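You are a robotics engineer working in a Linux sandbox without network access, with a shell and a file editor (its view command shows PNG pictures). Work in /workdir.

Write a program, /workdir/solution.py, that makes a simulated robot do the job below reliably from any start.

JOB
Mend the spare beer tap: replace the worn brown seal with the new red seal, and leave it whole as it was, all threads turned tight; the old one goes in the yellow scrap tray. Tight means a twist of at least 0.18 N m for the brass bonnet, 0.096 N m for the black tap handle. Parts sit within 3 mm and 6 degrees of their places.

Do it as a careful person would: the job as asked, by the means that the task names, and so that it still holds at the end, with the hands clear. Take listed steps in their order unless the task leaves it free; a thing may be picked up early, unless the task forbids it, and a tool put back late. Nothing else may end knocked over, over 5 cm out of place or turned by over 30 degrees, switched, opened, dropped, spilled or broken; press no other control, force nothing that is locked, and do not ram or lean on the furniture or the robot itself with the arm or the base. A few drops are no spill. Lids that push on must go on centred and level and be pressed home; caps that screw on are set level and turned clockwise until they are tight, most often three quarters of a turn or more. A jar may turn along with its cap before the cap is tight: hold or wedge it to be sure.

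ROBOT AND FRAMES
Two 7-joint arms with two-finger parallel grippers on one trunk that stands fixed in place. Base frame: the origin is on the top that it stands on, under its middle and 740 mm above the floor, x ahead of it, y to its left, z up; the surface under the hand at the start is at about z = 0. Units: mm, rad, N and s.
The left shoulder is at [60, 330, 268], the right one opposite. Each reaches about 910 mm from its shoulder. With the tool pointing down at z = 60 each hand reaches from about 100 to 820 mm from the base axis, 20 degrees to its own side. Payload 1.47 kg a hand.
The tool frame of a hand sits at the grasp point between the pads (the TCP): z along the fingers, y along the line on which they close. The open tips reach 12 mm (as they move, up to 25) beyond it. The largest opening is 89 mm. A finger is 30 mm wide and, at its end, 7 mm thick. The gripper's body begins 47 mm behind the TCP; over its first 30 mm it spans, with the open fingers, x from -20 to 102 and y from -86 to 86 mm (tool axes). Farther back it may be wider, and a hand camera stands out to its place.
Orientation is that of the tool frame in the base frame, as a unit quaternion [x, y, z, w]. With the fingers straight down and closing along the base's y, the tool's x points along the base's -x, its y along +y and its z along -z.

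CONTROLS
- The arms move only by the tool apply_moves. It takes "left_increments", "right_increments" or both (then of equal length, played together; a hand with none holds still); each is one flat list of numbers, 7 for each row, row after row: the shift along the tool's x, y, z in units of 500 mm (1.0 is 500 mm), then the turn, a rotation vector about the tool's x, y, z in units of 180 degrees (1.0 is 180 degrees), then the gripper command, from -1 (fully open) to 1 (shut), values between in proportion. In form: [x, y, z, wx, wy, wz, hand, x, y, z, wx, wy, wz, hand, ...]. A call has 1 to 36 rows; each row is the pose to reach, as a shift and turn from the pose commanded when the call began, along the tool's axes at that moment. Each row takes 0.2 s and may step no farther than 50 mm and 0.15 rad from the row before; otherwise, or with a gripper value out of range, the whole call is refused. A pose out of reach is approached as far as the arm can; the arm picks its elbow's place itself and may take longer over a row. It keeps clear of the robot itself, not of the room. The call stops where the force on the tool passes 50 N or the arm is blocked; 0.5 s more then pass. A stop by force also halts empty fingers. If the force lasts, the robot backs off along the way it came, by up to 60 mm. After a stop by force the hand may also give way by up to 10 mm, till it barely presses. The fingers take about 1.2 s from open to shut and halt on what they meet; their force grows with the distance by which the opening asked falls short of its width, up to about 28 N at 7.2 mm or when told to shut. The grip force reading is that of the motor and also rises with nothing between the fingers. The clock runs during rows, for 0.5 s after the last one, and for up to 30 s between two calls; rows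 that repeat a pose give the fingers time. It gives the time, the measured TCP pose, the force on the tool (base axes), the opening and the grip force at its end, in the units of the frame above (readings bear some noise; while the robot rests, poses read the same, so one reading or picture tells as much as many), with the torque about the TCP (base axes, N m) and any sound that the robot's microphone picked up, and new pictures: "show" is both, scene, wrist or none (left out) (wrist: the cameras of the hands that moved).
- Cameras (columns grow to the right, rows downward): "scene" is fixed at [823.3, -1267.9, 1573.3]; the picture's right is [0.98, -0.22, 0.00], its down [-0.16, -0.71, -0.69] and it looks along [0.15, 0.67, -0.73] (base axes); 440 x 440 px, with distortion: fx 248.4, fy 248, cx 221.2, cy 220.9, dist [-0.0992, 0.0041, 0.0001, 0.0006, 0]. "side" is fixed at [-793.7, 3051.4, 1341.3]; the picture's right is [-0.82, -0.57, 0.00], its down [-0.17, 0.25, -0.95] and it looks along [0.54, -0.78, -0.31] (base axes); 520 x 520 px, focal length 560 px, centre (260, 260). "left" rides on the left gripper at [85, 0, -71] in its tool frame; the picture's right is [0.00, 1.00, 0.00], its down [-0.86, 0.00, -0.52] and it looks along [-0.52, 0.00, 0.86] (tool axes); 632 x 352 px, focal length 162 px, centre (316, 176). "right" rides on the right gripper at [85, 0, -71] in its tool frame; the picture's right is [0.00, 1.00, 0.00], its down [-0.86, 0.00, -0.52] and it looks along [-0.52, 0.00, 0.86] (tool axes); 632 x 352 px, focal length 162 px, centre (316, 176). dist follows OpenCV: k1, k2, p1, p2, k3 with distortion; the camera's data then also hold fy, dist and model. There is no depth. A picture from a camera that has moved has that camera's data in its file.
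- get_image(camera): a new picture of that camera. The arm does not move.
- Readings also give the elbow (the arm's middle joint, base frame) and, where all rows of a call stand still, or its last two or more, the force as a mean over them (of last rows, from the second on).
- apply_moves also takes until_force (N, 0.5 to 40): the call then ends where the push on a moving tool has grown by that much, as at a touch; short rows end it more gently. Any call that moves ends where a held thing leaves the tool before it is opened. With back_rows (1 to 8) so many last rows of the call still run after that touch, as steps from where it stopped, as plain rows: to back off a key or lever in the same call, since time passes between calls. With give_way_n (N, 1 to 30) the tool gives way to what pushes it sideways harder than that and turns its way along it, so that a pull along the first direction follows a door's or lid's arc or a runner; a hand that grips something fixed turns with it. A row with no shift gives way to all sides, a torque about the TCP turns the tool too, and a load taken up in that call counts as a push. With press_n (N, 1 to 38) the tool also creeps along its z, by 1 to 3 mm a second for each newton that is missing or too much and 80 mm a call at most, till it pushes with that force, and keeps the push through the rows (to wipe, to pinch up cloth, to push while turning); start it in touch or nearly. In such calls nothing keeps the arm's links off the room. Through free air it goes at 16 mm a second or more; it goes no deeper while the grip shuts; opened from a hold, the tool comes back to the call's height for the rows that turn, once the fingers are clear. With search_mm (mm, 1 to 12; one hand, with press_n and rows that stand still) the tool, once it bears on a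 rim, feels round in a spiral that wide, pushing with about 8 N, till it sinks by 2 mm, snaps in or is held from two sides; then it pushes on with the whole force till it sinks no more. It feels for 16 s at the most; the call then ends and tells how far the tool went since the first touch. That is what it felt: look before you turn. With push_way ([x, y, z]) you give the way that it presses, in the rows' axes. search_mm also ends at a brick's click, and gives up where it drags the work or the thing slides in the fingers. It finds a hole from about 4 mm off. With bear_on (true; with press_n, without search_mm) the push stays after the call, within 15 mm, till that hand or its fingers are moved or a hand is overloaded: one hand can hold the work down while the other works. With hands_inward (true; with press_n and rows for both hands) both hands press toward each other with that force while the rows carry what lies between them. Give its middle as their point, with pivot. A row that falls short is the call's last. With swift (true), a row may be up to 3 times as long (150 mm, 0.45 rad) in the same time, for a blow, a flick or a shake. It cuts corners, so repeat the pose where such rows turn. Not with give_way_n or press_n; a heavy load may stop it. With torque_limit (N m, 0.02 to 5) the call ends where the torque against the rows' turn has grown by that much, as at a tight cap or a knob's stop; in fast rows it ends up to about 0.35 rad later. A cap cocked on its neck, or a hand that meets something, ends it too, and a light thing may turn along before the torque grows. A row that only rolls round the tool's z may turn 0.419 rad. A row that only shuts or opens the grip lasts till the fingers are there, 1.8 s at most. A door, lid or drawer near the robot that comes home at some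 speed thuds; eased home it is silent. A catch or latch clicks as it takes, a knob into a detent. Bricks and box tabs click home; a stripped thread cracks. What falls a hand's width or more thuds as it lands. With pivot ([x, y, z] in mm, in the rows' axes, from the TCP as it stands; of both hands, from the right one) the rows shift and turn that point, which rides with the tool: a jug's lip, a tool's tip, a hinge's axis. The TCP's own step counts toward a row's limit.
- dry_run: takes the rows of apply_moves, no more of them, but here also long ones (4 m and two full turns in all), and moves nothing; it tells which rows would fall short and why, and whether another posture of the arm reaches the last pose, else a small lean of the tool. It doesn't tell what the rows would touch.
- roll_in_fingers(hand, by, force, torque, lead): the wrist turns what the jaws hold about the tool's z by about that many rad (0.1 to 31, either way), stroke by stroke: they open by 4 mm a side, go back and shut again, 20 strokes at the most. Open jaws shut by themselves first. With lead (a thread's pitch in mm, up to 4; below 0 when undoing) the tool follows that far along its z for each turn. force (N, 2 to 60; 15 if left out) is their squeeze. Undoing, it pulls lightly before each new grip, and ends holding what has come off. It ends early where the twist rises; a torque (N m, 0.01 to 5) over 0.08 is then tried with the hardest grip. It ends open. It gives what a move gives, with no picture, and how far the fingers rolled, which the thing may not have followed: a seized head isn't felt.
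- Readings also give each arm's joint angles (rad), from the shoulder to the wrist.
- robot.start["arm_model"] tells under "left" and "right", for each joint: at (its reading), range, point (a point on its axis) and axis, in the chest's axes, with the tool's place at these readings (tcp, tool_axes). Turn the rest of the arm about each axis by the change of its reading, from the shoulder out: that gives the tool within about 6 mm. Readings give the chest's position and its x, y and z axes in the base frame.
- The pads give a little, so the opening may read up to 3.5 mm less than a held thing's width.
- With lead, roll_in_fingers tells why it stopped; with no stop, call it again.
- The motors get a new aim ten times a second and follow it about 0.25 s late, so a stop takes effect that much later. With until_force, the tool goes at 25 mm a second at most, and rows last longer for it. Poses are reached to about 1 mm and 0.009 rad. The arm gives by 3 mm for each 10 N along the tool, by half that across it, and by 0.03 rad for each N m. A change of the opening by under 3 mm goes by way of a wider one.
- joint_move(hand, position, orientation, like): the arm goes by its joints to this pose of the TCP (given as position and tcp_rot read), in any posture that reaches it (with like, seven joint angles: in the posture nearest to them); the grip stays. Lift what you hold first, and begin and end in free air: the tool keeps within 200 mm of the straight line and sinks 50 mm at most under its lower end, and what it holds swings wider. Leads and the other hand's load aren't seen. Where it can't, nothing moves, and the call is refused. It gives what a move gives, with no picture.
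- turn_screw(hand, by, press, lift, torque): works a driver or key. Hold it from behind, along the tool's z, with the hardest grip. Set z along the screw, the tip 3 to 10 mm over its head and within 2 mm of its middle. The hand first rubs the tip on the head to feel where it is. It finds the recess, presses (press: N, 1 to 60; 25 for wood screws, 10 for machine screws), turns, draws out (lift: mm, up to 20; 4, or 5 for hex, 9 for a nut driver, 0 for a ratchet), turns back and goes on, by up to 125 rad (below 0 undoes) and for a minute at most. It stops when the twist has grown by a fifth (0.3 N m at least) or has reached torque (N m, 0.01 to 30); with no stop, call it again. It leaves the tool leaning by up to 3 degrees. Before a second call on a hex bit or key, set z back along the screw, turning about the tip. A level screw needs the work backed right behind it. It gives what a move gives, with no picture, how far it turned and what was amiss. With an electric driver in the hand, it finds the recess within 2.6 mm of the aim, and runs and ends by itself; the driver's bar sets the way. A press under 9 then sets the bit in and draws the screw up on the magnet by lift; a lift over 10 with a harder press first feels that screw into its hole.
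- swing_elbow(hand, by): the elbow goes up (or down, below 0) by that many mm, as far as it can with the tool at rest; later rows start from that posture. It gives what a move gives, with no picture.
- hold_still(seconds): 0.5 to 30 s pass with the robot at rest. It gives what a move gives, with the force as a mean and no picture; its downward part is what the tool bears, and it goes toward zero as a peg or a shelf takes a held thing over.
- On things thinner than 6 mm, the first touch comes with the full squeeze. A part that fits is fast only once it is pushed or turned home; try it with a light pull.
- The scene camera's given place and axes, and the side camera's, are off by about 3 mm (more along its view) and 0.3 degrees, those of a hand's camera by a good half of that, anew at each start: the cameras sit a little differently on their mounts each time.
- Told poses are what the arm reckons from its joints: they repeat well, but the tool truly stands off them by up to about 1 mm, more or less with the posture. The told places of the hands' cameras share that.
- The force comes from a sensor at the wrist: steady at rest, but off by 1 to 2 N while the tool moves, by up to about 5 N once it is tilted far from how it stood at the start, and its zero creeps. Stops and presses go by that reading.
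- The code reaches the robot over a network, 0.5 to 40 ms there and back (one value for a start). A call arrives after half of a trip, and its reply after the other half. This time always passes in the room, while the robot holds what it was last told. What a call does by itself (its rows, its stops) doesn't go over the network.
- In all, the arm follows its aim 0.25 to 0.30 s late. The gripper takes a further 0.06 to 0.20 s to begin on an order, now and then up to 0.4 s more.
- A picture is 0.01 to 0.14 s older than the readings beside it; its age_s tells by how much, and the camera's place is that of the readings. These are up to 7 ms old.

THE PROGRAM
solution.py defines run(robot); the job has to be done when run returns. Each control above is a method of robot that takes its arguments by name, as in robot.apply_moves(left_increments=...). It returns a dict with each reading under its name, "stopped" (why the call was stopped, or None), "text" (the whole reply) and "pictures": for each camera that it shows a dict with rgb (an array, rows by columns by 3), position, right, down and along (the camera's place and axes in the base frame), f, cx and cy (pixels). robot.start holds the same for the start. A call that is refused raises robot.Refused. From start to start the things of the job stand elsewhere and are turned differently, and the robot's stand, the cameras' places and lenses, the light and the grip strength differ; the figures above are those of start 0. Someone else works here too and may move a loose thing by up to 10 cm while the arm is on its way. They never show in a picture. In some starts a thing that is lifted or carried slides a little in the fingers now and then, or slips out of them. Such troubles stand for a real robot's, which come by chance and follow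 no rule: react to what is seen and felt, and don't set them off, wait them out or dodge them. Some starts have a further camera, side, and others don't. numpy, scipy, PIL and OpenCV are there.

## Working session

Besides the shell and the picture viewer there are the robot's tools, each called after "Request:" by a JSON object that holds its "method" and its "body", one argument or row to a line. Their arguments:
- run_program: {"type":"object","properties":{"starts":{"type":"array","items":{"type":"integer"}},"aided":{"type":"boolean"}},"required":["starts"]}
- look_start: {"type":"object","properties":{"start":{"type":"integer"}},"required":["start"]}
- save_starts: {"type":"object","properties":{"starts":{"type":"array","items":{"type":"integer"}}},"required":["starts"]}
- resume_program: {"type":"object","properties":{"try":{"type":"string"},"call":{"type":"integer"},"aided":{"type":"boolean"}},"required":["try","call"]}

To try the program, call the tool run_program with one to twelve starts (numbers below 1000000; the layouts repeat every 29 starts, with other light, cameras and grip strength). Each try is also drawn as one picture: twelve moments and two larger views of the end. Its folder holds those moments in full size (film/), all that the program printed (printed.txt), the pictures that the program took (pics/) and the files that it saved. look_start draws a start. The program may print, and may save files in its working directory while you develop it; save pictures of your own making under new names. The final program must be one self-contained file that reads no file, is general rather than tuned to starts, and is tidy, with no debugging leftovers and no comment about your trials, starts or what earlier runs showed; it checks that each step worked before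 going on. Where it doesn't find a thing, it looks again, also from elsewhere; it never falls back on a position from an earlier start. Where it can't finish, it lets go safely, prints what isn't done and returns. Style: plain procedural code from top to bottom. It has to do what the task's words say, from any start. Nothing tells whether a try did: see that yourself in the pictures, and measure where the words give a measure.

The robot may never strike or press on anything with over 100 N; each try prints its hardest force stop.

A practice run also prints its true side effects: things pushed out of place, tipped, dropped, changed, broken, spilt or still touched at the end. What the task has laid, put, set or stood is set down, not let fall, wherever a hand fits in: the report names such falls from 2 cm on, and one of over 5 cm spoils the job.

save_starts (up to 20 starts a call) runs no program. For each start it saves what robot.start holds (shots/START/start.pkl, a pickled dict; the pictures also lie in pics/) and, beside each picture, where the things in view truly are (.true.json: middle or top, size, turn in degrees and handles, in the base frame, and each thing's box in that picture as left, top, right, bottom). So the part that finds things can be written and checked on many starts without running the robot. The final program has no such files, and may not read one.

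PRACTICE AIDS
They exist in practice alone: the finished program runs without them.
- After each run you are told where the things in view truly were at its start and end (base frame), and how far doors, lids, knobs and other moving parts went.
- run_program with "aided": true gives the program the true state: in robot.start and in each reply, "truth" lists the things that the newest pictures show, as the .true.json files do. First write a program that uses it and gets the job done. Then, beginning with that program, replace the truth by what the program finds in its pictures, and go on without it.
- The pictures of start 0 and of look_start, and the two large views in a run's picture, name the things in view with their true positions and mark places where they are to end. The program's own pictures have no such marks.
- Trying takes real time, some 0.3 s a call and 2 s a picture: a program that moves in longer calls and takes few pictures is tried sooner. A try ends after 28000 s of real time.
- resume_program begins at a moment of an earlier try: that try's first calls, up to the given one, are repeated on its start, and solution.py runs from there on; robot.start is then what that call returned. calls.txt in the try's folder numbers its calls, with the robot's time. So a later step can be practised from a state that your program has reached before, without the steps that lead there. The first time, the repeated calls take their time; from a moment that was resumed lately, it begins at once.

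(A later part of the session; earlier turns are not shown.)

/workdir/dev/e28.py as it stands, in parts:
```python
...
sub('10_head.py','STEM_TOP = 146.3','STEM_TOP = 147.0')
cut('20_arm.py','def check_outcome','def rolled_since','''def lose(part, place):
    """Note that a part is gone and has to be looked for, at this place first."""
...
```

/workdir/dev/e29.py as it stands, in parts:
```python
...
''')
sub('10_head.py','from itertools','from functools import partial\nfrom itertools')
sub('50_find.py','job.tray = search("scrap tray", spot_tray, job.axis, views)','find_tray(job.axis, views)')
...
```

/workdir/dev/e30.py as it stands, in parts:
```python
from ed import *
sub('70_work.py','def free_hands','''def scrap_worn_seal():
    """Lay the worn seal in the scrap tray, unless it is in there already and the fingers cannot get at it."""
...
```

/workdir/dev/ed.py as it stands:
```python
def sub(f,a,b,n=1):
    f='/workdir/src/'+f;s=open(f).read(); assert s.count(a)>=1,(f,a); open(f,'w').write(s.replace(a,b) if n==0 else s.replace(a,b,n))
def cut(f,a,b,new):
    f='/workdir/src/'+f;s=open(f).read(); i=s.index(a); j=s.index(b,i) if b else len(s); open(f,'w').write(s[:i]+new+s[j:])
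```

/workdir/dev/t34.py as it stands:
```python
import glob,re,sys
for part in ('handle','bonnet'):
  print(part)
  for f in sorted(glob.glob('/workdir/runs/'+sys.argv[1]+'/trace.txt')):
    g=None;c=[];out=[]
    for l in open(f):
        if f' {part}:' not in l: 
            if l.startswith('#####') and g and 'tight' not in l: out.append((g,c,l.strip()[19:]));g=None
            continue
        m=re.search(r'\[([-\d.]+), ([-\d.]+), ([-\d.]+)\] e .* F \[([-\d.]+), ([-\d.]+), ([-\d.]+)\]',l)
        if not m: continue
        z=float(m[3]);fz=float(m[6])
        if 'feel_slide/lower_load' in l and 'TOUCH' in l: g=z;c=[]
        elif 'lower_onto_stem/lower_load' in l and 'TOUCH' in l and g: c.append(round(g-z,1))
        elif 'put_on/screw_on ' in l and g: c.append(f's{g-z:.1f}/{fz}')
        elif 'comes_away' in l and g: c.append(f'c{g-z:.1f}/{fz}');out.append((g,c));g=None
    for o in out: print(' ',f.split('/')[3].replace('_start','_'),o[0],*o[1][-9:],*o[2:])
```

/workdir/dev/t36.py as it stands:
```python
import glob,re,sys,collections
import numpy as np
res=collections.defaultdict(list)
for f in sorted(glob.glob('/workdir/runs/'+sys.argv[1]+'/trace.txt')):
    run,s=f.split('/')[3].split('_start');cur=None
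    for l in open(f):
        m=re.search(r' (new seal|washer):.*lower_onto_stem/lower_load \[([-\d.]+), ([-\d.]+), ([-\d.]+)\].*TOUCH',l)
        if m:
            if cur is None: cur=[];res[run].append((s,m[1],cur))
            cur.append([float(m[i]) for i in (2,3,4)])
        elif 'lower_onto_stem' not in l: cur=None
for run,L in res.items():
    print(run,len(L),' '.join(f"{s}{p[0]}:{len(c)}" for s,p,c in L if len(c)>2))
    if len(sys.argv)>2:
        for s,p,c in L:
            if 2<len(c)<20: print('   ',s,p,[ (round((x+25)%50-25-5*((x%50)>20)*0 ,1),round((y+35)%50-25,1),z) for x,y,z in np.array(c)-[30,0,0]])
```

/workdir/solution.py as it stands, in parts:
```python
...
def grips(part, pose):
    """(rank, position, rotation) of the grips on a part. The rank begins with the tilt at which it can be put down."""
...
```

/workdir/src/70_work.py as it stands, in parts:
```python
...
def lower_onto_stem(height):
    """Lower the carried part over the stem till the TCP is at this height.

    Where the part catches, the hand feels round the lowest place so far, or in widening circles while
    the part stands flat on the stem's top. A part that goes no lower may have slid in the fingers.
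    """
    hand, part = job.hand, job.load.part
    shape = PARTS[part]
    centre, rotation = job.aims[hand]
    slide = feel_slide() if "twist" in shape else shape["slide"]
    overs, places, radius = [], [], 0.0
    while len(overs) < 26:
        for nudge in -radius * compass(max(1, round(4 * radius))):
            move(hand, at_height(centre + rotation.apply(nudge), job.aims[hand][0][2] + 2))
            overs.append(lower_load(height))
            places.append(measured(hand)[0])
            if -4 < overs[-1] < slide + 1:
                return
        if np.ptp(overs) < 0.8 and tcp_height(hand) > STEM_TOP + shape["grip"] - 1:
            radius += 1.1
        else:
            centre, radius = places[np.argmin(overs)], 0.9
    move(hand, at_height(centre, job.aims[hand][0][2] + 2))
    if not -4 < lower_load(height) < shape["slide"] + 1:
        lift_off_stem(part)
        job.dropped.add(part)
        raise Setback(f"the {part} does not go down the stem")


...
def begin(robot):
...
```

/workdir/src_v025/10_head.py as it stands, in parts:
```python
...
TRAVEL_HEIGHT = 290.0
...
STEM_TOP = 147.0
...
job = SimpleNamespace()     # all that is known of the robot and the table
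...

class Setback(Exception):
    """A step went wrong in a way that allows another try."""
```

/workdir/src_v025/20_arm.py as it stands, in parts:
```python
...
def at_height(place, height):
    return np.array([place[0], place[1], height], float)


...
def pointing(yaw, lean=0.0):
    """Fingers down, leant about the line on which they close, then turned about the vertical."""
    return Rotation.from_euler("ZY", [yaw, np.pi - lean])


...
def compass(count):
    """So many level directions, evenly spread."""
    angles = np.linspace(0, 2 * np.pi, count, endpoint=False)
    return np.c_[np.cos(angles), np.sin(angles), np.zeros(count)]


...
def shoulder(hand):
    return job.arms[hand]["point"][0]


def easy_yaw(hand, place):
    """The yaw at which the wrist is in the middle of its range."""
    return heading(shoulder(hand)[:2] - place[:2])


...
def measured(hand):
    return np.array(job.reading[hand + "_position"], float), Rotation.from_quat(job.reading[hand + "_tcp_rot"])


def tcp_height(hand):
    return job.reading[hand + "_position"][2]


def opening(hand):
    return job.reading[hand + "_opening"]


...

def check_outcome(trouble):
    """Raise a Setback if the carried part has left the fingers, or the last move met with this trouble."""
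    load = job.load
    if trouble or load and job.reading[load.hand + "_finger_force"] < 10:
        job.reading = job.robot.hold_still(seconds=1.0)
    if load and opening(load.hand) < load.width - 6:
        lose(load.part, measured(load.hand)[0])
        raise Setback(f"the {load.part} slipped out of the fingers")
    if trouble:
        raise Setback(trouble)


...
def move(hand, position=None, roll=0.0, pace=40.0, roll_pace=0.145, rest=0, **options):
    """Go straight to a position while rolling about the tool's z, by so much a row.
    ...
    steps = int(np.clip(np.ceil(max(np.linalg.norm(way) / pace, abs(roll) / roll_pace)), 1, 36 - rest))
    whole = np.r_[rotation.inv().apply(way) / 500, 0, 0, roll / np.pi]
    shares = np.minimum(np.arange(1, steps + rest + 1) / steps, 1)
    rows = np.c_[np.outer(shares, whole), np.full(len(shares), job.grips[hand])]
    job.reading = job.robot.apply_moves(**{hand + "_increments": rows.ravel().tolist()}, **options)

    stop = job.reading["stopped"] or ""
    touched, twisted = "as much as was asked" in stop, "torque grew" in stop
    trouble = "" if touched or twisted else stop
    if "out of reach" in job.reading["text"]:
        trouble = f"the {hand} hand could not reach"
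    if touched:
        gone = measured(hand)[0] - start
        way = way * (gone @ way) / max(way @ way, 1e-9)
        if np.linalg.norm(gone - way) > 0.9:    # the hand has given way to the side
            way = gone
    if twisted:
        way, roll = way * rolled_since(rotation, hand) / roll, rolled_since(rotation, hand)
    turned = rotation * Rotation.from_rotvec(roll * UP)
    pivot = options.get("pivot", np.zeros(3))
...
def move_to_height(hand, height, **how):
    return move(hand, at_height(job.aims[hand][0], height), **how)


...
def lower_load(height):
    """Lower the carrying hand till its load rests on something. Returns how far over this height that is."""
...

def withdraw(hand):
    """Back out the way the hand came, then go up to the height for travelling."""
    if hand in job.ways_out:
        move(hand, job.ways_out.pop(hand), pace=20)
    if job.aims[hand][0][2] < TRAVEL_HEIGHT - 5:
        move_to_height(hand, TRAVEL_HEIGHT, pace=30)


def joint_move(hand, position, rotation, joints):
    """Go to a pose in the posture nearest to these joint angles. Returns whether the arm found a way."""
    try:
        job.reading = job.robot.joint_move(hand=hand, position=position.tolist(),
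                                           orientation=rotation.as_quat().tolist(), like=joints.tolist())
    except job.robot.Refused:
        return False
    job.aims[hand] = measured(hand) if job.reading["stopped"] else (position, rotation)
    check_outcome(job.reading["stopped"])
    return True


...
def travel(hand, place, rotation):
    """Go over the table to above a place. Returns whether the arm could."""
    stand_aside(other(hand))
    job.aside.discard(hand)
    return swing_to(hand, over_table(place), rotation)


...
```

Request:
{"method": "run_program", "body": {
  "starts": [57,66,87,94,95,97,105,111,115,117,119,49],
  "aided": true
}}

```text
start 57: the program ran to its end; ended at 706 s after 392 calls; force stops 0; side effects: none; picture: runs/026_start57/film.png
truly, at the start (base frame, mm): new red seal middle [233.0, 117.0, 4.0], turned 135.0 degrees; brass bonnet middle [330.0, -110.0, 114.0], turned -90.0 degrees; black tap handle middle [330.0, -110.0, 186.0], turned -90.0 degrees; scrap tray top [339.0, 37.0, 4.0], turned 156.0 degrees; yellow scrap tray middle [339.0, 37.0, 13.0], turned 156.0 degrees; brass salt holder middle [230.0, 195.0, 18.0], turned -90.0 degrees
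truly, at the end (base frame, mm): new red seal middle [330.0, -109.0, 112.0], turned 18.0 degrees; brass bonnet middle [330.0, -110.0, 114.0], turned -46.0 degrees; black tap handle middle [330.0, -110.0, 186.0], turned -31.0 degrees; scrap tray top [339.0, 37.0, 4.0], turned 156.0 degrees; clear globe middle [230.0, -710.0, 46.0], turned -90.0 degrees; silver top ring middle [40.0, -710.0, 6.0], turned -90.0 degrees; red vendor lid middle [230.0, -885.0, 16.0], turned -90.0 degrees; pulp egg flat middle [320.0, 730.0, 9.0], turned -90.0 degrees; peanut vendor leaflet middle [459.0, -800.0, 133.0], turned -90.0 degrees; black gasket middle [40.0, -885.0, 4.0], turned -90.0 degrees
The bonnet is tight: it bore 0.38 N m.
The handle is tight: it bore 0.22 N m.
The tap is mended.

start 66: the program ran to its end; ended at 676 s after 367 calls; force stops 0; side effects: tap seal is still touched; picture: runs/026_start66/film.png
truly, at the start (base frame, mm): new red seal middle [180.0, 133.0, 4.0], turned -93.0 degrees; brass bonnet middle [280.0, 90.0, 114.0], turned -90.0 degrees; black tap handle middle [280.0, 90.0, 186.0], turned -90.0 degrees; scrap tray top [376.0, 277.0, 4.0], turned 138.0 degrees; beer tap leaflet middle [546.0, -81.0, 133.0], turned -89.0 degrees; peg board middle [210.0, -85.0, 10.0], turned -90.0 degrees; egg stand leaflet middle [569.0, 670.0, 133.0], turned -90.0 degrees; egg carrier middle [330.0, 460.0, 9.0], turned -90.0 degrees
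truly, at the end (base frame, mm): new red seal middle [183.0, 133.0, 247.0], turned -88.0 degrees; white lever washer middle [300.0, 189.0, 4.0], turned -3.0 degrees; brass bonnet middle [340.0, -190.0, 14.0], turned 176.0 degrees; black tap handle middle [301.0, -51.0, 48.0], turned 176.0 degrees; worn brown seal middle [375.0, 278.0, 8.0], turned -49.0 degrees; scrap tray top [376.0, 277.0, 4.0], turned 138.0 degrees; peg board middle [210.0, -85.0, 10.0], turned -90.0 degrees; yellow scrap tray middle [376.0, 277.0, 13.0], turned 138.0 degrees; brass salt holder middle [180.0, 395.0, 18.0], turned -90.0 degrees; long black stem middle [180.0, 470.0, 23.0], turned -90.0 degrees; egg stand foot middle [300.0, 670.0, 65.0], turned -90.0 degrees; egg carrier middle [330.0, 460.0, 9.0], turned -90.0 degrees; pulp egg flat middle [270.0, 930.0, 9.0], turned -90.0 degrees
n: the right hand could not reach.
Trying again: the right hand could not reach.
Trying again: the right hand could not reach.
Trying again: the right hand could not reach.
Trying again: the right hand could not reach.
Trying again: the right hand could not reach.
Trying again: the right hand could not reach.
Trying again: the right hand could not reach.
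Trying again: the right hand could not reach.
Stopped, because there were too many setbacks. Not done: put on the new seal; put the washer back; screw the bonnet tight; screw the handle tight; check that the worn seal is in the scrap tray.
Trying again: the right hand could not reach.
Trying again: the right hand could not reach.
Trying again: the right hand could not reach.
Trying again: the right hand could not reach.
Trying again: the right hand could not reach.
Trying again: the right hand could not reach.
Trying again: the right hand could not reach.
Trying again: the right hand could not reach.
Trying again: the right hand could not reach.
Trying again: the right hand could not reach.
Trying again: the right hand could not reach.
Trying again: the right hand could not reach.
Trying again: the right hand could not reach.
Trying again: the right hand could not reach.
Trying again: the right hand could not reach.
Trying again: the right hand could not reach.
Trying again: the right hand could not reach.
Trying again: the right hand could not reach.
Trying again: the right hand could not reach.
Trying again: the right hand could not reach.
Trying again: the right hand could not reach.
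Trying again: the right hand could not reach.
Trying again: the right hand could not reach.
Trying again: the right hand could not reach.
Trying again: the right hand could not reach.
Trying again: the right hand could not reach.
Trying again: the right hand could not reach.
Trying again: the right hand could not reach.
Trying again: the right hand could not reach.
Trying again: the right hand could not reach.
Trying again: the right hand could not reach.
Trying again: the right hand could not reach.
Trying again: the right hand could not reach.
Trying again: the right hand could not reach.
Trying again: the right hand could not reach.
Trying again: the right hand could not reach.
Trying again: the right hand could not reach.
Trying again: the right hand could not reach.
Trying again: the right hand could not reach.
Trying again: the right hand could not reach.
The hands are not clear, because there were too many setbacks.

start 87: the program ran to its end; ended at 694 s after 398 calls; force stops 0; side effects: none; picture: runs/026_start87/film.png
truly, at the start (base frame, mm): new red seal middle [410.0, 71.0, 4.0], turned 17.0 degrees; brass bonnet middle [330.0, -110.0, 114.0], turned -90.0 degrees; black tap handle middle [330.0, -110.0, 186.0], turned -90.0 degrees; scrap tray top [186.0, -85.0, 4.0], turned -86.0 degrees; brass salt holder middle [230.0, 195.0, 18.0], turned -90.0 degrees; yellow scrap tray middle [186.0, -85.0, 13.0], turned -86.0 degrees; long black stem middle [230.0, 270.0, 23.0], turned -90.0 degrees; egg carrier middle [380.0, 260.0, 9.0], turned -90.0 degrees
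truly, at the end (base frame, mm): brass bonnet middle [330.0, -110.0, 114.0], turned -46.0 degrees; black tap handle middle [330.0, -110.0, 186.0], turned -32.0 degrees; worn brown seal middle [185.0, -83.0, 8.0], turned 90.0 degrees; scrap tray top [186.0, -85.0, 4.0], turned -86.0 degrees; clear globe middle [230.0, -710.0, 46.0], turned -90.0 degrees; blue salt shaker middle [230.0, 605.0, 32.0], turned -90.0 degrees; silver top ring middle [40.0, -710.0, 6.0], turned -90.0 degrees; red vendor lid middle [230.0, -885.0, 16.0], turned -90.0 degrees; pulp egg flat middle [320.0, 730.0, 9.0], turned -90.0 degrees; peanut vendor leaflet middle [459.0, -800.0, 133.0], turned -90.0 degrees; boiled egg middle [388.0, 696.0, 35.0], turned -90.0 degrees; black gasket middle [40.0, -885.0, 4.0], turned -90.0 degrees
The bonnet is tight: it bore 0.37 N m.
The handle is tight: it bore 0.38 N m.
The tap is mended.

start 94: the program ran to its end; ended at 827 s after 488 calls; force stops 0; side effects: none; picture: runs/026_start94/film.png
truly, at the start (base frame, mm): new red seal middle [290.0, 88.0, 4.0], turned -5.0 degrees; brass bonnet middle [330.0, 40.0, 114.0], turned -90.0 degrees; black tap handle middle [330.0, 40.0, 186.0], turned -90.0 degrees; scrap tray top [444.0, 181.0, 4.0], turned 111.0 degrees; beer tap leaflet middle [593.0, -134.0, 133.0], turned -88.0 degrees
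truly, at the end (base frame, mm): brass bonnet middle [330.0, 40.0, 114.0], turned -46.0 degrees; black tap handle middle [330.0, 40.0, 186.0], turned -38.0 degrees; worn brown seal middle [445.0, 178.0, 8.0], turned -76.0 degrees; scrap tray top [444.0, 181.0, 4.0], turned 111.0 degrees; blue salt shaker middle [230.0, 755.0, 32.0], turned -90.0 degrees; red vendor lid middle [230.0, -735.0, 16.0], turned -90.0 degrees; clear globe middle [230.0, -560.0, 46.0], turned -90.0 degrees; black gasket middle [40.0, -735.0, 4.0], turned -90.0 degrees; boiled egg middle [388.0, 846.0, 35.0], turned -90.0 degrees; peanut vendor leaflet middle [459.0, -650.0, 133.0], turned -90.0 degrees; pulp egg flat middle [320.0, 880.0, 9.0], turned -90.0 degrees
Trying again: the new seal needs a better grip for the tap.
Trying again: the new seal slipped out of the fingers.
Trying again: the new seal needs a better grip for the tap.
The bonnet is tight: it bore 0.39 N m.
The handle is tight: it bore 0.39 N m.
The tap is mended.

start 95: the program ran to its end; ended at 893 s after 553 calls; force stops 0; side effects: none; picture: runs/026_start95/film.png
truly, at the start (base frame, mm): new red seal middle [180.0, 133.0, 4.0], turned -93.0 degrees; brass bonnet middle [280.0, 90.0, 114.0], turned -90.0 degrees; black tap handle middle [280.0, 90.0, 186.0], turned -90.0 degrees; scrap tray top [376.0, 277.0, 4.0], turned 138.0 degrees; egg stand leaflet middle [569.0, 670.0, 133.0], turned -90.0 degrees; egg carrier middle [330.0, 460.0, 9.0], turned -90.0 degrees
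truly, at the end (base frame, mm): brass bonnet middle [280.0, 90.0, 114.0], turned -68.0 degrees; black tap handle middle [280.0, 90.0, 186.0], turned -23.0 degrees; worn brown seal middle [372.0, 275.0, 8.0], turned -62.0 degrees; scrap tray top [376.0, 277.0, 4.0], turned 138.0 degrees; blue salt shaker middle [180.0, 805.0, 32.0], turned -90.0 degrees; red vendor lid middle [180.0, -685.0, 16.0], turned -90.0 degrees; egg stand foot middle [300.0, 670.0, 65.0], turned -90.0 degrees; peanut vendor leaflet middle [409.0, -600.0, 133.0], turned -90.0 degrees; clear globe middle [180.0, -510.0, 46.0], turned -90.0 degrees; black gasket middle [-10.0, -685.0, 4.0], turned -90.0 degrees; pulp egg flat middle [270.0, 930.0, 9.0], turned -90.0 degrees
Trying again: the new seal needs a better grip for the tap.
The bonnet is tight: it bore 0.37 N m.
The handle is tight: it bore 0.25 N m.
The tap is mended.

start 97: the program ran to its end; ended at 763 s after 428 calls; force stops 0; side effects: none; picture: runs/026_start97/film.png
truly, at the start (base frame, mm): new red seal middle [320.0, -10.0, 4.0], turned 10.0 degrees; brass bonnet middle [330.0, 40.0, 114.0], turned -90.0 degrees; black tap handle middle [330.0, 40.0, 186.0], turned -90.0 degrees; scrap tray top [307.0, 124.0, 4.0], turned -141.0 degrees; beer tap leaflet middle [543.0, -197.0, 133.0], turned -101.0 degrees; yellow scrap tray middle [307.0, 124.0, 13.0], turned -141.0 degrees
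truly, at the end (base frame, mm): brass bonnet middle [330.0, 40.0, 114.0], turned -42.0 degrees; black tap handle middle [330.0, 40.0, 186.0], turned -30.0 degrees; scrap tray top [308.0, 124.0, 4.0], turned -141.0 degrees; blue salt shaker middle [230.0, 755.0, 32.0], turned -90.0 degrees; red vendor lid middle [230.0, -735.0, 16.0], turned -90.0 degrees; clear globe middle [230.0, -560.0, 46.0], turned -90.0 degrees; black gasket middle [40.0, -735.0, 4.0], turned -90.0 degrees; boiled egg middle [388.0, 846.0, 35.0], turned -90.0 degrees; peanut vendor leaflet middle [459.0, -650.0, 133.0], turned -90.0 degrees; pulp egg flat middle [320.0, 880.0, 9.0], turned -90.0 degrees
Trying again: the new seal needs a better grip for the tap.
The bonnet is tight: it bore 0.40 N m.
The handle is tight: it bore 0.30 N m.
The tap is mended.

start 105: the program ran to its end; ended at 720 s after 401 calls; force stops 0; side effects: none; picture: runs/026_start105/film.png
truly, at the start (base frame, mm): new red seal middle [269.0, 27.0, 4.0], turned 20.0 degrees; brass bonnet middle [330.0, -110.0, 114.0], turned -90.0 degrees; black tap handle middle [330.0, -110.0, 186.0], turned -90.0 degrees; scrap tray top [199.0, -88.0, 4.0], turned 82.0 degrees; brass salt holder middle [230.0, 195.0, 18.0], turned -90.0 degrees; yellow scrap tray middle [199.0, -88.0, 13.0], turned 82.0 degrees; long black stem middle [230.0, 270.0, 23.0], turned -90.0 degrees; egg carrier middle [380.0, 260.0, 9.0], turned -90.0 degrees
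truly, at the end (base frame, mm): brass bonnet middle [330.0, -110.0, 114.0], turned -45.0 degrees; black tap handle middle [330.0, -110.0, 186.0], turned -33.0 degrees; worn brown seal middle [200.0, -88.0, 8.0], turned 57.0 degrees; scrap tray top [199.0, -89.0, 4.0], turned 82.0 degrees; clear globe middle [230.0, -710.0, 46.0], turned -90.0 degrees; blue salt shaker middle [230.0, 605.0, 32.0], turned -90.0 degrees; silver top ring middle [40.0, -710.0, 6.0], turned -90.0 degrees; red vendor lid middle [230.0, -885.0, 16.0], turned -90.0 degrees; pulp egg flat middle [320.0, 730.0, 9.0], turned -90.0 degrees; peanut vendor leaflet middle [459.0, -800.0, 133.0], turned -90.0 degrees; boiled egg middle [388.0, 696.0, 35.0], turned -90.0 degrees; black gasket middle [40.0, -885.0, 4.0], turned -90.0 degrees
The bonnet is tight: it bore 0.37 N m.
The handle is tight: it bore 0.30 N m.
The tap is mended.

start 111: the program ran to its end; ended at 728 s after 416 calls; force stops 0; side effects: none; picture: runs/026_start111/film.png
truly, at the start (base frame, mm): new red seal middle [446.0, 2.0, 4.0], turned -149.0 degrees; brass bonnet middle [330.0, -110.0, 114.0], turned -90.0 degrees; black tap handle middle [330.0, -110.0, 186.0], turned -90.0 degrees; scrap tray top [167.0, -42.0, 4.0], turned -71.0 degrees
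truly, at the end (base frame, mm): brass bonnet middle [330.0, -110.0, 114.0], turned 45.0 degrees; black tap handle middle [330.0, -110.0, 186.0], turned -31.0 degrees; worn brown seal middle [173.0, -45.0, 8.0], turned -97.0 degrees; scrap tray top [167.0, -42.0, 4.0], turned -71.0 degrees; clear globe middle [230.0, -710.0, 46.0], turned -90.0 degrees; blue salt shaker middle [230.0, 605.0, 32.0], turned -90.0 degrees; silver top ring middle [40.0, -710.0, 6.0], turned -90.0 degrees; red vendor lid middle [230.0, -885.0, 16.0], turned -90.0 degrees; pulp egg flat middle [320.0, 730.0, 9.0], turned -90.0 degrees; peanut vendor leaflet middle [459.0, -800.0, 133.0], turned -90.0 degrees; black gasket middle [40.0, -885.0, 4.0], turned -90.0 degrees
Trying again: the bonnet slipped out of the fingers.
The bonnet is tight: it bore 0.39 N m.
The handle is tight: it bore 0.26 N m.
The tap is mended.

start 115: the program ran to its end; ended at 740 s after 418 calls; force stops 0; side effects: none; picture: runs/026_start115/film.png
truly, at the start (base frame, mm): new red seal middle [233.0, 117.0, 4.0], turned 135.0 degrees; brass bonnet middle [330.0, -110.0, 114.0], turned -90.0 degrees; black tap handle middle [330.0, -110.0, 186.0], turned -90.0 degrees; scrap tray top [339.0, 37.0, 4.0], turned 156.0 degrees; peg board middle [260.0, -285.0, 10.0], turned -90.0 degrees; beer tap leaflet middle [570.0, -334.0, 133.0], turned -100.0 degrees
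truly, at the end (base frame, mm): new red seal middle [330.0, -110.0, 112.0], turned 60.0 degrees; brass bonnet middle [330.0, -110.0, 114.0], turned 140.0 degrees; black tap handle middle [330.0, -110.0, 186.0], turned -30.0 degrees; scrap tray top [340.0, 38.0, 4.0], turned 156.0 degrees; clear globe middle [230.0, -710.0, 46.0], turned -90.0 degrees; blue salt shaker middle [230.0, 605.0, 32.0], turned -90.0 degrees; silver top ring middle [40.0, -710.0, 6.0], turned -90.0 degrees; red vendor lid middle [230.0, -885.0, 16.0], turned -90.0 degrees; pulp egg flat middle [320.0, 730.0, 9.0], turned -90.0 degrees; peanut vendor leaflet middle [459.0, -800.0, 133.0], turned -90.0 degrees; boiled egg middle [388.0, 696.0, 35.0], turned -90.0 degrees; black gasket middle [40.0, -885.0, 4.0], turned -90.0 degrees
Trying again: the bonnet slipped out of the fingers.
The bonnet is tight: it bore 0.41 N m.
The handle is tight: it bore 0.26 N m.
The tap is mended.

start 117: the program ran to its end; ended at 710 s after 403 calls; force stops 0; side effects: none; picture: runs/026_start117/film.png
truly, at the start (base frame, mm): new red seal middle [328.0, 114.0, 4.0], turned 89.0 degrees; brass bonnet middle [330.0, -110.0, 114.0], turned -90.0 degrees; black tap handle middle [330.0, -110.0, 186.0], turned -90.0 degrees; scrap tray top [476.0, 43.0, 4.0], turned -66.0 degrees; yellow scrap tray middle [476.0, 43.0, 13.0], turned -66.0 degrees
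truly, at the end (base frame, mm): brass bonnet middle [330.0, -110.0, 114.0], turned -47.0 degrees; black tap handle middle [330.0, -110.0, 186.0], turned -45.0 degrees; worn brown seal middle [477.0, 46.0, 8.0], turned -76.0 degrees; scrap tray top [476.0, 43.0, 4.0], turned -66.0 degrees; clear globe middle [230.0, -710.0, 46.0], turned -90.0 degrees; silver top ring middle [40.0, -710.0, 6.0], turned -90.0 degrees; red vendor lid middle [230.0, -885.0, 16.0], turned -90.0 degrees; pulp egg flat middle [320.0, 730.0, 9.0], turned -90.0 degrees; peanut vendor leaflet middle [459.0, -800.0, 133.0], turned -90.0 degrees; boiled egg middle [388.0, 696.0, 35.0], turned -90.0 degrees; black gasket middle [40.0, -885.0, 4.0], turned -90.0 degrees
The bonnet is tight: it bore 0.42 N m.
The handle is tight: it bore 0.32 N m.
The tap is mended.

start 119: the program ran to its end; ended at 876 s after 504 calls; force stops 0; side effects: none; picture: runs/026_start119/film.png
truly, at the start (base frame, mm): new red seal middle [247.0, 132.0, 4.0], turned 33.0 degrees; brass bonnet middle [330.0, 40.0, 114.0], turned -90.0 degrees; black tap handle middle [330.0, 40.0, 186.0], turned -90.0 degrees; scrap tray top [396.0, 200.0, 4.0], turned 104.0 degrees
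truly, at the end (base frame, mm): brass bonnet middle [330.0, 40.0, 114.0], turned -158.0 degrees; black tap handle middle [330.0, 40.0, 186.0], turned -25.0 degrees; worn brown seal middle [401.0, 197.0, 8.0], turned -78.0 degrees; scrap tray top [397.0, 200.0, 4.0], turned 104.0 degrees; blue salt shaker middle [230.0, 755.0, 32.0], turned -90.0 degrees; red vendor lid middle [230.0, -735.0, 16.0], turned -90.0 degrees; clear globe middle [230.0, -560.0, 46.0], turned -90.0 degrees; black gasket middle [40.0, -735.0, 4.0], turned -90.0 degrees; peanut vendor leaflet middle [459.0, -650.0, 133.0], turned -90.0 degrees; pulp egg flat middle [320.0, 880.0, 9.0], turned -90.0 degrees
Trying again: the bonnet slipped out of the fingers.
Trying again: the bonnet needs a better grip for the tap.
Trying again: the bonnet does not stand upright yet.
Trying again: the bonnet needs a better grip for the tap.
The bonnet is tight: it bore 0.39 N m.
The handle is tight: it bore 0.24 N m.
The tap is mended.

start 49: the program ran to its end; ended at 693 s after 389 calls; force stops 0; side effects: none; picture: runs/026_start49/film.png
truly, at the start (base frame, mm): new red seal middle [370.0, 113.0, 4.0], turned 114.0 degrees; brass bonnet middle [330.0, -10.0, 114.0], turned -90.0 degrees; black tap handle middle [330.0, -10.0, 186.0], turned -90.0 degrees; scrap tray top [480.0, 129.0, 4.0], turned -86.0 degrees; beer tap leaflet middle [555.0, -247.0, 133.0], turned -95.0 degrees; peg board middle [260.0, -185.0, 10.0], turned -90.0 degrees
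truly, at the end (base frame, mm): brass bonnet middle [330.0, -10.0, 114.0], turned -48.0 degrees; black tap handle middle [330.0, -10.0, 186.0], turned -31.0 degrees; worn brown seal middle [479.0, 127.0, 8.0], turned -90.0 degrees; scrap tray top [480.0, 129.0, 4.0], turned -86.0 degrees; blue salt shaker middle [230.0, 705.0, 32.0], turned -90.0 degrees; clear globe middle [230.0, -610.0, 46.0], turned -90.0 degrees; red vendor lid middle [230.0, -785.0, 16.0], turned -90.0 degrees; black gasket middle [40.0, -785.0, 4.0], turned -90.0 degrees; peanut vendor leaflet middle [459.0, -700.0, 133.0], turned -90.0 degrees; silver top ring middle [40.0, -610.0, 6.0], turned -90.0 degrees; boiled egg middle [388.0, 796.0, 35.0], turned -90.0 degrees; pulp egg flat middle [320.0, 830.0, 9.0], turned -90.0 degrees
The bonnet is tight: it bore 0.41 N m.
The handle is tight: it bore 0.37 N m.
The tap is mended.
```

```bash
cd /workdir; f=runs/026_start66/trace.txt; n=$(grep -n "could not reach" $f | head -1 | cut -d: -f1); sed -n "$((n-18)),$((n+10))p" $f | grep -v "SPOT\|PIC" | sed -E 's/Mz [-0-9.]+ //' | cut -c1-420; echo; grep -l "out of reach" runs/0[12]*/trace.txt; python3 dev/t36.py '026*'; python3 dev/t34.py '026_start95'; grep -c "lower_onto_stem" runs/026_start95/trace.txt
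```

```text
197 374.7 r new seal:travel/swing_to/joint_move [182.4, 132.5, 289.9] e 0.0 -60.1 F [0.1, -0.3, -0.4] op 34.7 0.1  
198 DRY new seal:come_near/approach/in_reach every row is in reach
199 376.3 r new seal:pick_up/come_near/approach [182.2, 132.8, 149.9] e -0.1 -60.3 F [0.0, 0.1, -0.2] op 34.7 0.1  
200 378.3 r new seal:pick_up/come_near/approach [182.5, 132.6, 117.2] e -0.1 -60.1 F [0.2, -0.4, -0.1] op 34.7 0.0  
201 380.3 r new seal:pick_up/come_near/approach [182.3, 132.0, 86.5] e -0.1 -60.1 F [0.2, 0.0, -0.2] op 34.7 0.0  
203 383.2 r new seal:pick_up [180.0, 132.7, 39.5] e -0.1 -60.1 F [-0.2, 0.0, -0.1] op 34.7 0.1  
205 384.3 r new seal:pick_up [180.0, 132.7, 39.7] e -0.1 -60.1 F [0.1, -0.2, -0.2] op 34.7 0.1  
206 386.5 r new seal:pick_up [179.9, 132.2, 27.0] e -0.1 -60.1 F [0.0, -0.3, 0.0] op 34.7 0.0  
207 387.9 r new seal:pick_up/shut_on/set_jaws [179.9, 132.2, 26.9] e -0.1 -60.1 F [0.2, -0.4, 0.0] op 21.6 27.6  
208 391.6 r new seal:pick_up/draw_out [180.7, 132.6, 87.6] e 0.0 -60.1 F [0.2, 0.0, -0.3] op 21.6 28.0  
##### Trying again: the new seal needs a better grip for the tap.
209 393.8 r new seal:travel/swing_to/withdraw [182.6, 132.3, 117.1] e -0.1 -60.1 F [0.2, -0.3, -0.3] op 21.6 27.7  
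210 395.6 r new seal:travel/swing_to/withdraw [182.8, 132.5, 268.8] e -0.1 -60.1 F [0.1, -0.7, -0.3] op 21.6 28.0  ['right hand out of reach, approached as far as the arm can: row 6 (row 6: the arm would meet the other arm; short by 22.0 mm and 0.0 rad)']
211 397.1 r new seal:travel/swing_to/withdraw [182.8, 132.5, 269.0] e -0.1 -60.1 F [-0.1, -0.3, -0.6] op 21.6 27.8  
##### Trying again: the right hand could not reach.
212 399.2 r new seal:travel/swing_to/withdraw [182.8, 132.5, 269.0] e -0.1 -60.1 F [0.0, -0.2, -0.3] op 21.6 27.7  ['right hand out of reach, approached as far as the arm can: row 1 (row 1: the arm would meet the other arm; short by 21.0 mm and 0.0 rad)']
213 400.7 r new seal:travel/swing_to/withdraw [182.7, 132.5, 269.0] e -0.1 -60.1 F [0.0, -0.2, -0.4] op 21.6 27.6  
##### Trying again: the right hand could not reach.
214 402.8 r new seal:travel/swing_to/withdraw [182.8, 132.5, 269.0] e -0.1 -60.1 F [-0.2, -0.2, -0.4] op 21.6 27.4  ['right hand out of reach, approached as far as the arm can: row 1 (row 1: the arm would meet the other arm; short by 21.0 mm and 0.0 rad)']
215 404.3 r new seal:travel/swing_to/withdraw [182.8, 132.5, 269.0] e -0.1 -60.1 F [-0.1, -0.3, -0.4] op 21.6 28.5  
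##### Trying again: the right hand could not reach.
216 406.4 r new seal:travel/swing_to/withdraw [182.8, 132.5, 269.0] e -0.1 -60.1 F [-0.1, -0.1, -0.2] op 21.6 27.5  ['right hand out of reach, approached as far as the arm can: row 1 (row 1: the arm would meet the other arm; short by 21.0 mm and 0.0 rad)']
217 407.9 r new seal:travel/swing_to/withdraw [182.8, 132.5, 269.0] e -0.1 -60.1 F [-0.2, -0.4, -0.2] op 21.6 27.9  
##### Trying again: the right hand could not reach.
218 409.9 r new seal:travel/swing_to/withdraw [182.8, 132.5, 269.0] e -0.1 -60.1 F [-0.2, -0.1, -0.2] op 21.6 28.4  ['right hand out of reach, approached as far as the arm can: row 1 (row 1: the arm would meet the other arm; short by 21.0 mm and 0.0 rad)']

runs/013_start10/trace.txt
runs/013_start11/trace.txt
runs/013_start8/trace.txt
runs/014_start17/trace.txt
runs/014_start25/trace.txt
runs/016_start25/trace.txt
runs/018_start5/trace.txt
runs/018_start6/trace.txt
runs/018_start7/trace.txt
runs/026_start66/trace.txt
026 22 117n:3 49n:3 49w:4 57n:3 95n:3
handle
  026_95 226.3 0.1 0.0 0.1 0.1 5.1 s5.1/2.2 s5.9/3.5 s5.9/0.7 c5.9/-5.6
bonnet
  026_95 183.9 41.8 41.8 s41.8/2.3 s42.9/2.7 s42.9/-0.1 c42.9/-7.7
130
```

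```bash
cd /workdir; f=runs/026_start95/trace.txt; grep "lower_onto_stem" $f | awk '{print $4,$5}' | cut -d: -f1 | uniq -c; grep -E "washer:(pick_up|put_on|lower_onto|travel)" $f | tail -n +4 | sed -E 's/Mz [-0-9.]+ //; s/[a-z_]+\///g' | cut -c1-130 > /tmp/x; sed -n '8,30p' /tmp/x; tail -7 /tmp/x; grep -E "new seal:(put_on|lower_onto)" $f | tail -8 | sed -E 's/Mz [-0-9.]+ //; s/[a-z_]+\///g' | cut -c1-130
```

```text
      6 new seal
      2 washer
      9 bonnet
    113 handle
264 PIC l washer:look true [300.0, 190.0, 4.0] yaw 0.0 tilt 0 in tool [-0.2  0.5 34.9]
265 475.2 l washer:pick_up [299.6, 190.1, 39.0] e 0.2 -90.2 F [-0.2, 0.1, -0.1] op 35.3 0.1  
266 477.3 l washer:pick_up [299.4, 189.7, 26.4] e 0.2 -90.2 F [-0.2, 0.1, -0.2] op 35.3 0.0  
267 478.7 l washer:set_jaws [299.4, 189.7, 26.4] e 0.2 -90.2 F [-0.4, 0.0, 0.0] op 22.4 28.2  
268 482.2 l washer:draw_out [299.4, 189.5, 86.3] e 0.2 -90.2 F [-0.2, 0.1, -0.3] op 22.4 28.0  
269 483.1 l washer:withdraw [299.5, 189.4, 116.5] e 0.3 -90.2 F [-0.3, 0.2, -0.6] op 22.4 27.4  
270 484.9 l washer:withdraw [298.9, 189.8, 290.2] e 0.3 -90.2 F [-0.3, -0.2, -0.7] op 22.4 27.7  
271 487.9 l washer:joint_move [279.5, 89.5, 289.7] e -0.0 132.5 F [-0.2, -0.1, -0.5] op 22.4 28.1  
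272 489.1 l washer:go_over_tap [279.4, 89.7, 289.5] e -0.3 179.9 F [-0.4, 0.1, -0.4] op 22.4 27.6  
273 490.8 l washer:go_over_tap [279.5, 90.2, 189.5] e 0.2 -179.8 F [-0.3, 0.0, -0.3] op 22.4 27.5  
274 491.6 l washer:lower_onto_stem [279.9, 89.0, 191.7] e 0.2 -179.8 F [-0.5, 0.2, -0.5] op 22.4 28.2  
275 498.7 l washer:lower_load [279.8, 89.4, 142.3] e 0.1 -179.8 F [-0.3, 0.0, 0.5] op 22.4 27.9 TOUCH 
276 499.9 l washer:set_jaws [279.8, 89.4, 142.2] e 0.1 -179.8 F [-0.4, 0.0, -0.2] op 35.3 0.0  
277 501.2 l washer:put_on [279.4, 89.4, 187.3] e 0.2 -179.8 F [0.0, -0.1, -0.4] op 35.3 0.1  
271 487.9 l washer:joint_move [279.5, 89.5, 289.7] e -0.0 132.5 F [-0.2, -0.1, -0.5] op 22.4 28.1  
272 489.1 l washer:go_over_tap [279.4, 89.7, 289.5] e -0.3 179.9 F [-0.4, 0.1, -0.4] op 22.4 27.6  
273 490.8 l washer:go_over_tap [279.5, 90.2, 189.5] e 0.2 -179.8 F [-0.3, 0.0, -0.3] op 22.4 27.5  
274 491.6 l washer:lower_onto_stem [279.9, 89.0, 191.7] e 0.2 -179.8 F [-0.5, 0.2, -0.5] op 22.4 28.2  
275 498.7 l washer:lower_load [279.8, 89.4, 142.3] e 0.1 -179.8 F [-0.3, 0.0, 0.5] op 22.4 27.9 TOUCH 
276 499.9 l washer:set_jaws [279.8, 89.4, 142.2] e 0.1 -179.8 F [-0.4, 0.0, -0.2] op 35.3 0.0  
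277 501.2 l washer:put_on [279.4, 89.4, 187.3] e 0.2 -179.8 F [0.0, -0.1, -0.4] op 35.3 0.1  
247 445.6 l new seal:lower_onto_stem [279.3, 89.8, 191.5] e 0.0 179.7 F [-0.1, 0.2, -0.4] op 21.3 27.6  
248 449.8 l new seal:lower_load [279.8, 89.2, 162.0] e 0.0 179.7 F [-0.7, 0.1, 0.2] op 21.3 27.8 TOUCH 
249 450.6 l new seal:lower_load [279.7, 89.3, 163.5] e 0.0 179.7 F [-0.3, -0.1, -0.1] op 21.3 27.0  
250 451.9 l new seal:lower_load [279.8, 89.6, 162.0] e 0.0 179.7 F [-0.7, -0.2, 0.0] op 21.3 27.9 TOUCH 
251 452.6 l new seal:lower_onto_stem [278.7, 89.0, 164.0] e 0.0 179.7 F [-0.1, 0.1, -0.3] op 21.3 27.7  
252 458.1 l new seal:lower_load [279.5, 89.4, 134.0] e 0.0 179.7 F [-0.3, 0.3, 0.2] op 21.3 27.8 TOUCH 
253 459.3 l new seal:set_jaws [279.5, 89.4, 134.0] e -0.0 -179.8 F [-0.2, -0.1, -0.1] op 33.8 0.1  
254 460.6 l new seal:put_on [278.7, 89.6, 179.7] e 0.1 -179.8 F [-0.2, -0.2, -0.1] op 33.8 0.0  
```

```bash
cd /workdir; f=runs/026_start95/trace.txt; grep -E "handle:(pick_up|put_on|lower_onto)" $f | grep -E "TOUCH|PIC|shut_on|screw_on" | head -66 | sed -E 's/Mz [-0-9.]+ //; s/[a-z_]+\///g; s/ e [-0-9.]+ [-0-9.]+//; s/ l handle//' | awk 'NR<6||NR%2||NR>58' | cut -c1-110
```

```text
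363 PIC:look true [300.0, -50.0, 48.0] yaw -178.0 tilt 0 in tool [-0.7 -0.6 89.9]
365 PIC:look true [300.0, -50.0, 48.0] yaw -178.0 tilt 0 in tool [ 0.2 -1.5 79. ]
368 645.2:set_jaws [299.6, -50.7, 78.5] F [-0.3, -0.3, -0.2] op 26.2 28.1  
376 663.4:lower_load [286.1, 89.5, 226.3] F [-0.4, -0.2, -0.3] op 26.2 28.5 TOUCH 
379 666.6:lower_load [279.9, 89.2, 226.4] F [-0.8, -0.3, 0.0] op 26.2 28.1 TOUCH 
383 670.9:lower_load [280.3, 88.2, 226.5] F [-0.6, -0.3, -0.1] op 26.2 27.6 TOUCH 
387 675.1:lower_load [278.6, 89.4, 226.5] F [-0.5, -0.6, 0.0] op 26.2 28.1 TOUCH 
391 679.4:lower_load [279.7, 90.4, 226.4] F [-0.5, -0.4, 0.0] op 26.2 27.8 TOUCH 
395 683.6:lower_load [280.9, 89.4, 226.4] F [-0.4, -0.3, 0.1] op 26.2 27.9 TOUCH 
399 687.9:lower_load [280.2, 86.8, 226.2] F [-0.6, -0.3, 0.0] op 26.2 27.7 TOUCH 
403 692.1:lower_load [278.5, 87.2, 226.4] F [-0.5, -0.2, -0.2] op 26.2 28.1 TOUCH 
407 696.4:lower_load [277.7, 88.5, 226.6] F [-0.5, -0.2, 0.1] op 26.2 27.9 TOUCH 
411 700.5:lower_load [277.5, 90.6, 226.4] F [-0.6, -0.1, -0.1] op 26.2 27.8 TOUCH 
415 704.7:lower_load [278.9, 91.7, 225.9] F [-0.5, 0.2, -0.2] op 26.2 27.9 TOUCH 
419 708.6:lower_load [280.5, 91.1, 226.2] F [-0.8, 0.0, 0.1] op 26.2 27.8 TOUCH 
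423 712.9:lower_load [281.8, 90.9, 226.4] F [-0.5, -0.1, 0.1] op 26.2 28.0 TOUCH 
427 717.1:lower_load [282.2, 89.4, 226.4] F [-0.2, 0.0, 0.0] op 26.2 27.8 TOUCH 
431 721.4:lower_load [281.2, 87.9, 226.5] F [-0.6, 0.0, 0.0] op 26.2 28.2 TOUCH 
435 725.6:lower_load [280.3, 86.3, 226.5] F [-0.5, -0.1, -0.3] op 26.2 27.9 TOUCH 
439 729.8:lower_load [278.2, 86.5, 226.3] F [-0.7, -0.2, -0.1] op 26.2 28.1 TOUCH 
443 734.0:lower_load [277.2, 86.8, 226.3] F [-0.6, -0.1, -0.1] op 26.2 27.9 TOUCH 
447 738.2:lower_load [276.5, 88.4, 226.5] F [-0.5, 0.1, 0.1] op 26.2 27.6 TOUCH 
451 742.4:lower_load [277.0, 90.5, 226.2] F [-0.7, 0.0, 0.0] op 26.2 28.3 TOUCH 
455 746.7:lower_load [277.6, 91.6, 226.3] F [-0.6, -0.4, -0.1] op 26.2 27.8 TOUCH 
459 751.0:lower_load [278.9, 92.9, 224.3] F [-0.2, 0.1, -1.4] op 26.2 27.8 TOUCH 
463 755.1:lower_load [280.1, 92.9, 224.5] F [-1.0, 0.3, -1.4] op 26.2 27.7 TOUCH 
467 759.0:lower_load [281.5, 91.5, 226.3] F [-0.7, -0.1, 0.1] op 26.2 28.2 TOUCH 
471 763.3:lower_load [282.8, 90.8, 226.3] F [-0.2, -0.2, -0.1] op 26.2 28.0 TOUCH 
475 767.6:lower_load [283.2, 89.6, 226.3] F [-0.6, -0.3, -0.1] op 26.2 27.9 TOUCH 
479 771.9:lower_load [282.8, 87.9, 226.2] F [-0.5, -0.1, -0.1] op 26.2 28.0 TOUCH 
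483 776.1:lower_load [281.9, 86.7, 226.2] F [-0.5, -0.2, -0.3] op 26.2 27.7 TOUCH 
487 780.8:lower_load [279.2, 92.6, 221.2] F [-0.3, -0.5, -0.3] op 26.2 28.3 TOUCH 
488 781.5:screw_on [279.2, 92.6, 221.2] F [-1.3, 0.4, 2.2] op 26.2 28.2  
489 789.5:screw_on [276.5, 90.1, 220.4] F [-0.3, 1.9, 3.5] op 26.2 27.9  
490 790.2:screw_on [276.5, 90.2, 220.4] F [3.2, 0.5, 0.7] op 26.2 28.3  
491 791.5:comes_away [276.5, 90.2, 220.4] F [5.2, -1.9, -5.6] op 26.2 27.7  
492 792.3:comes_away [276.5, 90.1, 220.4] F [3.0, 2.3, -0.6] op 26.2 27.6  
494 794.6:grip_anew [279.4, 89.3, 219.2] F [-0.4, -0.5, -0.4] op 39.5 0.0  
495 797.7:grip_anew [279.8, 89.7, 219.0] F [-0.4, -0.4, -0.7] op 39.5 0.1  
```

```bash
cd /workdir/dev; cat > e31.py <<'EOF'
from ed import *
cut('70_work.py','    while len(overs) < 26','    move(hand, at_height(centre, job.aims','''    while len(overs) < 36:
        for nudge in -radius * compass(1 + round(3.3 * radius)):
            move(hand, at_height(centre + rotation.apply(nudge), job.aims[hand][0][2] + 2))
            overs.append(lower_load(height))
            places.append(measured(hand)[0])
            if -4 < overs[-1] < slide + 1:
                return
            if overs[-1] < min(overs[:-1], default=0) - 0.8:
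                break
        if np.ptp(overs) < 0.9 and tcp_height(hand) > STEM_TOP + shape["grip"] - 1:
            radius += 1.5
        else:
            centre, radius = places[np.argmin(overs)], 0.9
''')
sub('10_head.py','''class Setback(Exception):
    """A step went wrong in a way that allows another try."""
''','''class Setback(Exception):
    """A step went wrong in a way that allows another try."""


class OutOfReach(Setback):
    """An arm fell short of its aim."""
''')
sub('20_arm.py','def check_outcome(trouble):','def check_outcome(trouble, kind=Setback):')
sub('20_arm.py','        raise Setback(trouble)','        raise kind(trouble)')
sub('20_arm.py','''    trouble = "" if touched or twisted else stop
    if "out of reach" in job.reading["text"]:
        trouble = f"the {hand} hand could not reach"
''','''    trouble, kind = "" if touched or twisted else stop, Setback
    if "out of reach" in job.reading["text"]:
        trouble, kind = f"the {hand} hand could not reach", OutOfReach
''')
sub('20_arm.py','''    check_outcome(trouble)
    return touched''','''    check_outcome(trouble, kind)
    return touched''')
cut('20_arm.py','def withdraw','def joint_move','''def withdraw(hand):
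    """Back out the way the hand came, then go up to the height for travelling, sidling to where the arm can."""
    if hand in job.ways_out:
        move(hand, job.ways_out.pop(hand), pace=20)
    try:
        if job.aims[hand][0][2] < TRAVEL_HEIGHT - 5:
            move_to_height(hand, TRAVEL_HEIGHT, pace=30)
    except OutOfReach:
        easier = at_height(shoulder(hand) + [350, 0, 0] - job.aims[hand][0], 0)
        move(hand, job.aims[hand][0] + 25 * easier / np.linalg.norm(easier), pace=5, until_force=4)
        raise


''')
EOF
python3 e31.py; cd ..; dev/mk.sh dev; cat > dev/res66.py <<'EOF'

def run(robot):
    begin(robot)
    job.grips['right']=1.0
    job.load=SimpleNamespace(hand='right',part='new seal',width=opening('right'))
    job.aside.add('left')
    job.aims['right']=(job.aims['right'][0],job.aims['right'][1])
    move('right',job.aims['right'][0]+[-10,25,0])
    for i in range(8):
        try: withdraw('right');print('up',measured('right')[0]);break
        except Setback as s: print(s,measured('right')[0])
    print(travel('right',np.array([250.,0,0]),pointing(easy_yaw('right',np.array([250.,0,0])))),measured('right')[0])
EOF
cp solution.py /tmp/dev.py; cat src/*.py dev/res66.py > solution.py
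```

```text
1556 solution.py
```

Request:
{"method": "resume_program", "body": {
  "try": "026_start66",
  "call": 209
}}

```text
start 66: the program ran to its end; ended at 407 s after 9 calls; force stops 0; side effects: tap seal is still touched; picture: runs/027_start66/film.png
truly, at the start (base frame, mm): new red seal middle [180.0, 133.0, 4.0], turned -93.0 degrees; brass bonnet middle [280.0, 90.0, 114.0], turned -90.0 degrees; black tap handle middle [280.0, 90.0, 186.0], turned -90.0 degrees; scrap tray top [376.0, 277.0, 4.0], turned 138.0 degrees; beer tap leaflet middle [546.0, -81.0, 133.0], turned -89.0 degrees; peg board middle [210.0, -85.0, 10.0], turned -90.0 degrees; egg stand leaflet middle [569.0, 670.0, 133.0], turned -90.0 degrees; egg carrier middle [330.0, 460.0, 9.0], turned -90.0 degrees
truly, at the end (base frame, mm): new red seal middle [250.0, 0.0, 268.0], turned -151.0 degrees; white lever washer middle [300.0, 189.0, 4.0], turned -3.0 degrees; brass bonnet middle [340.0, -190.0, 14.0], turned 176.0 degrees; black tap handle middle [301.0, -51.0, 48.0], turned 176.0 degrees; scrap tray top [376.0, 277.0, 4.0], turned 138.0 degrees; peg board middle [210.0, -85.0, 10.0], turned -90.0 degrees; beer tap leaflet middle [546.0, -81.0, 133.0], turned -89.0 degrees; yellow scrap tray middle [376.0, 277.0, 13.0], turned 138.0 degrees; egg stand foot middle [300.0, 670.0, 65.0], turned -90.0 degrees; boiled egg middle [338.0, 896.0, 35.0], turned -90.0 degrees; pulp egg flat middle [270.0, 930.0, 9.0], turned -90.0 degrees
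the right hand could not reach [183.9 134.6 191.7]
the right hand could not reach [194.5 112.2 262.1]
up [194.4 112.3 290. ]
True [249.8  -0.7 290. ]
```

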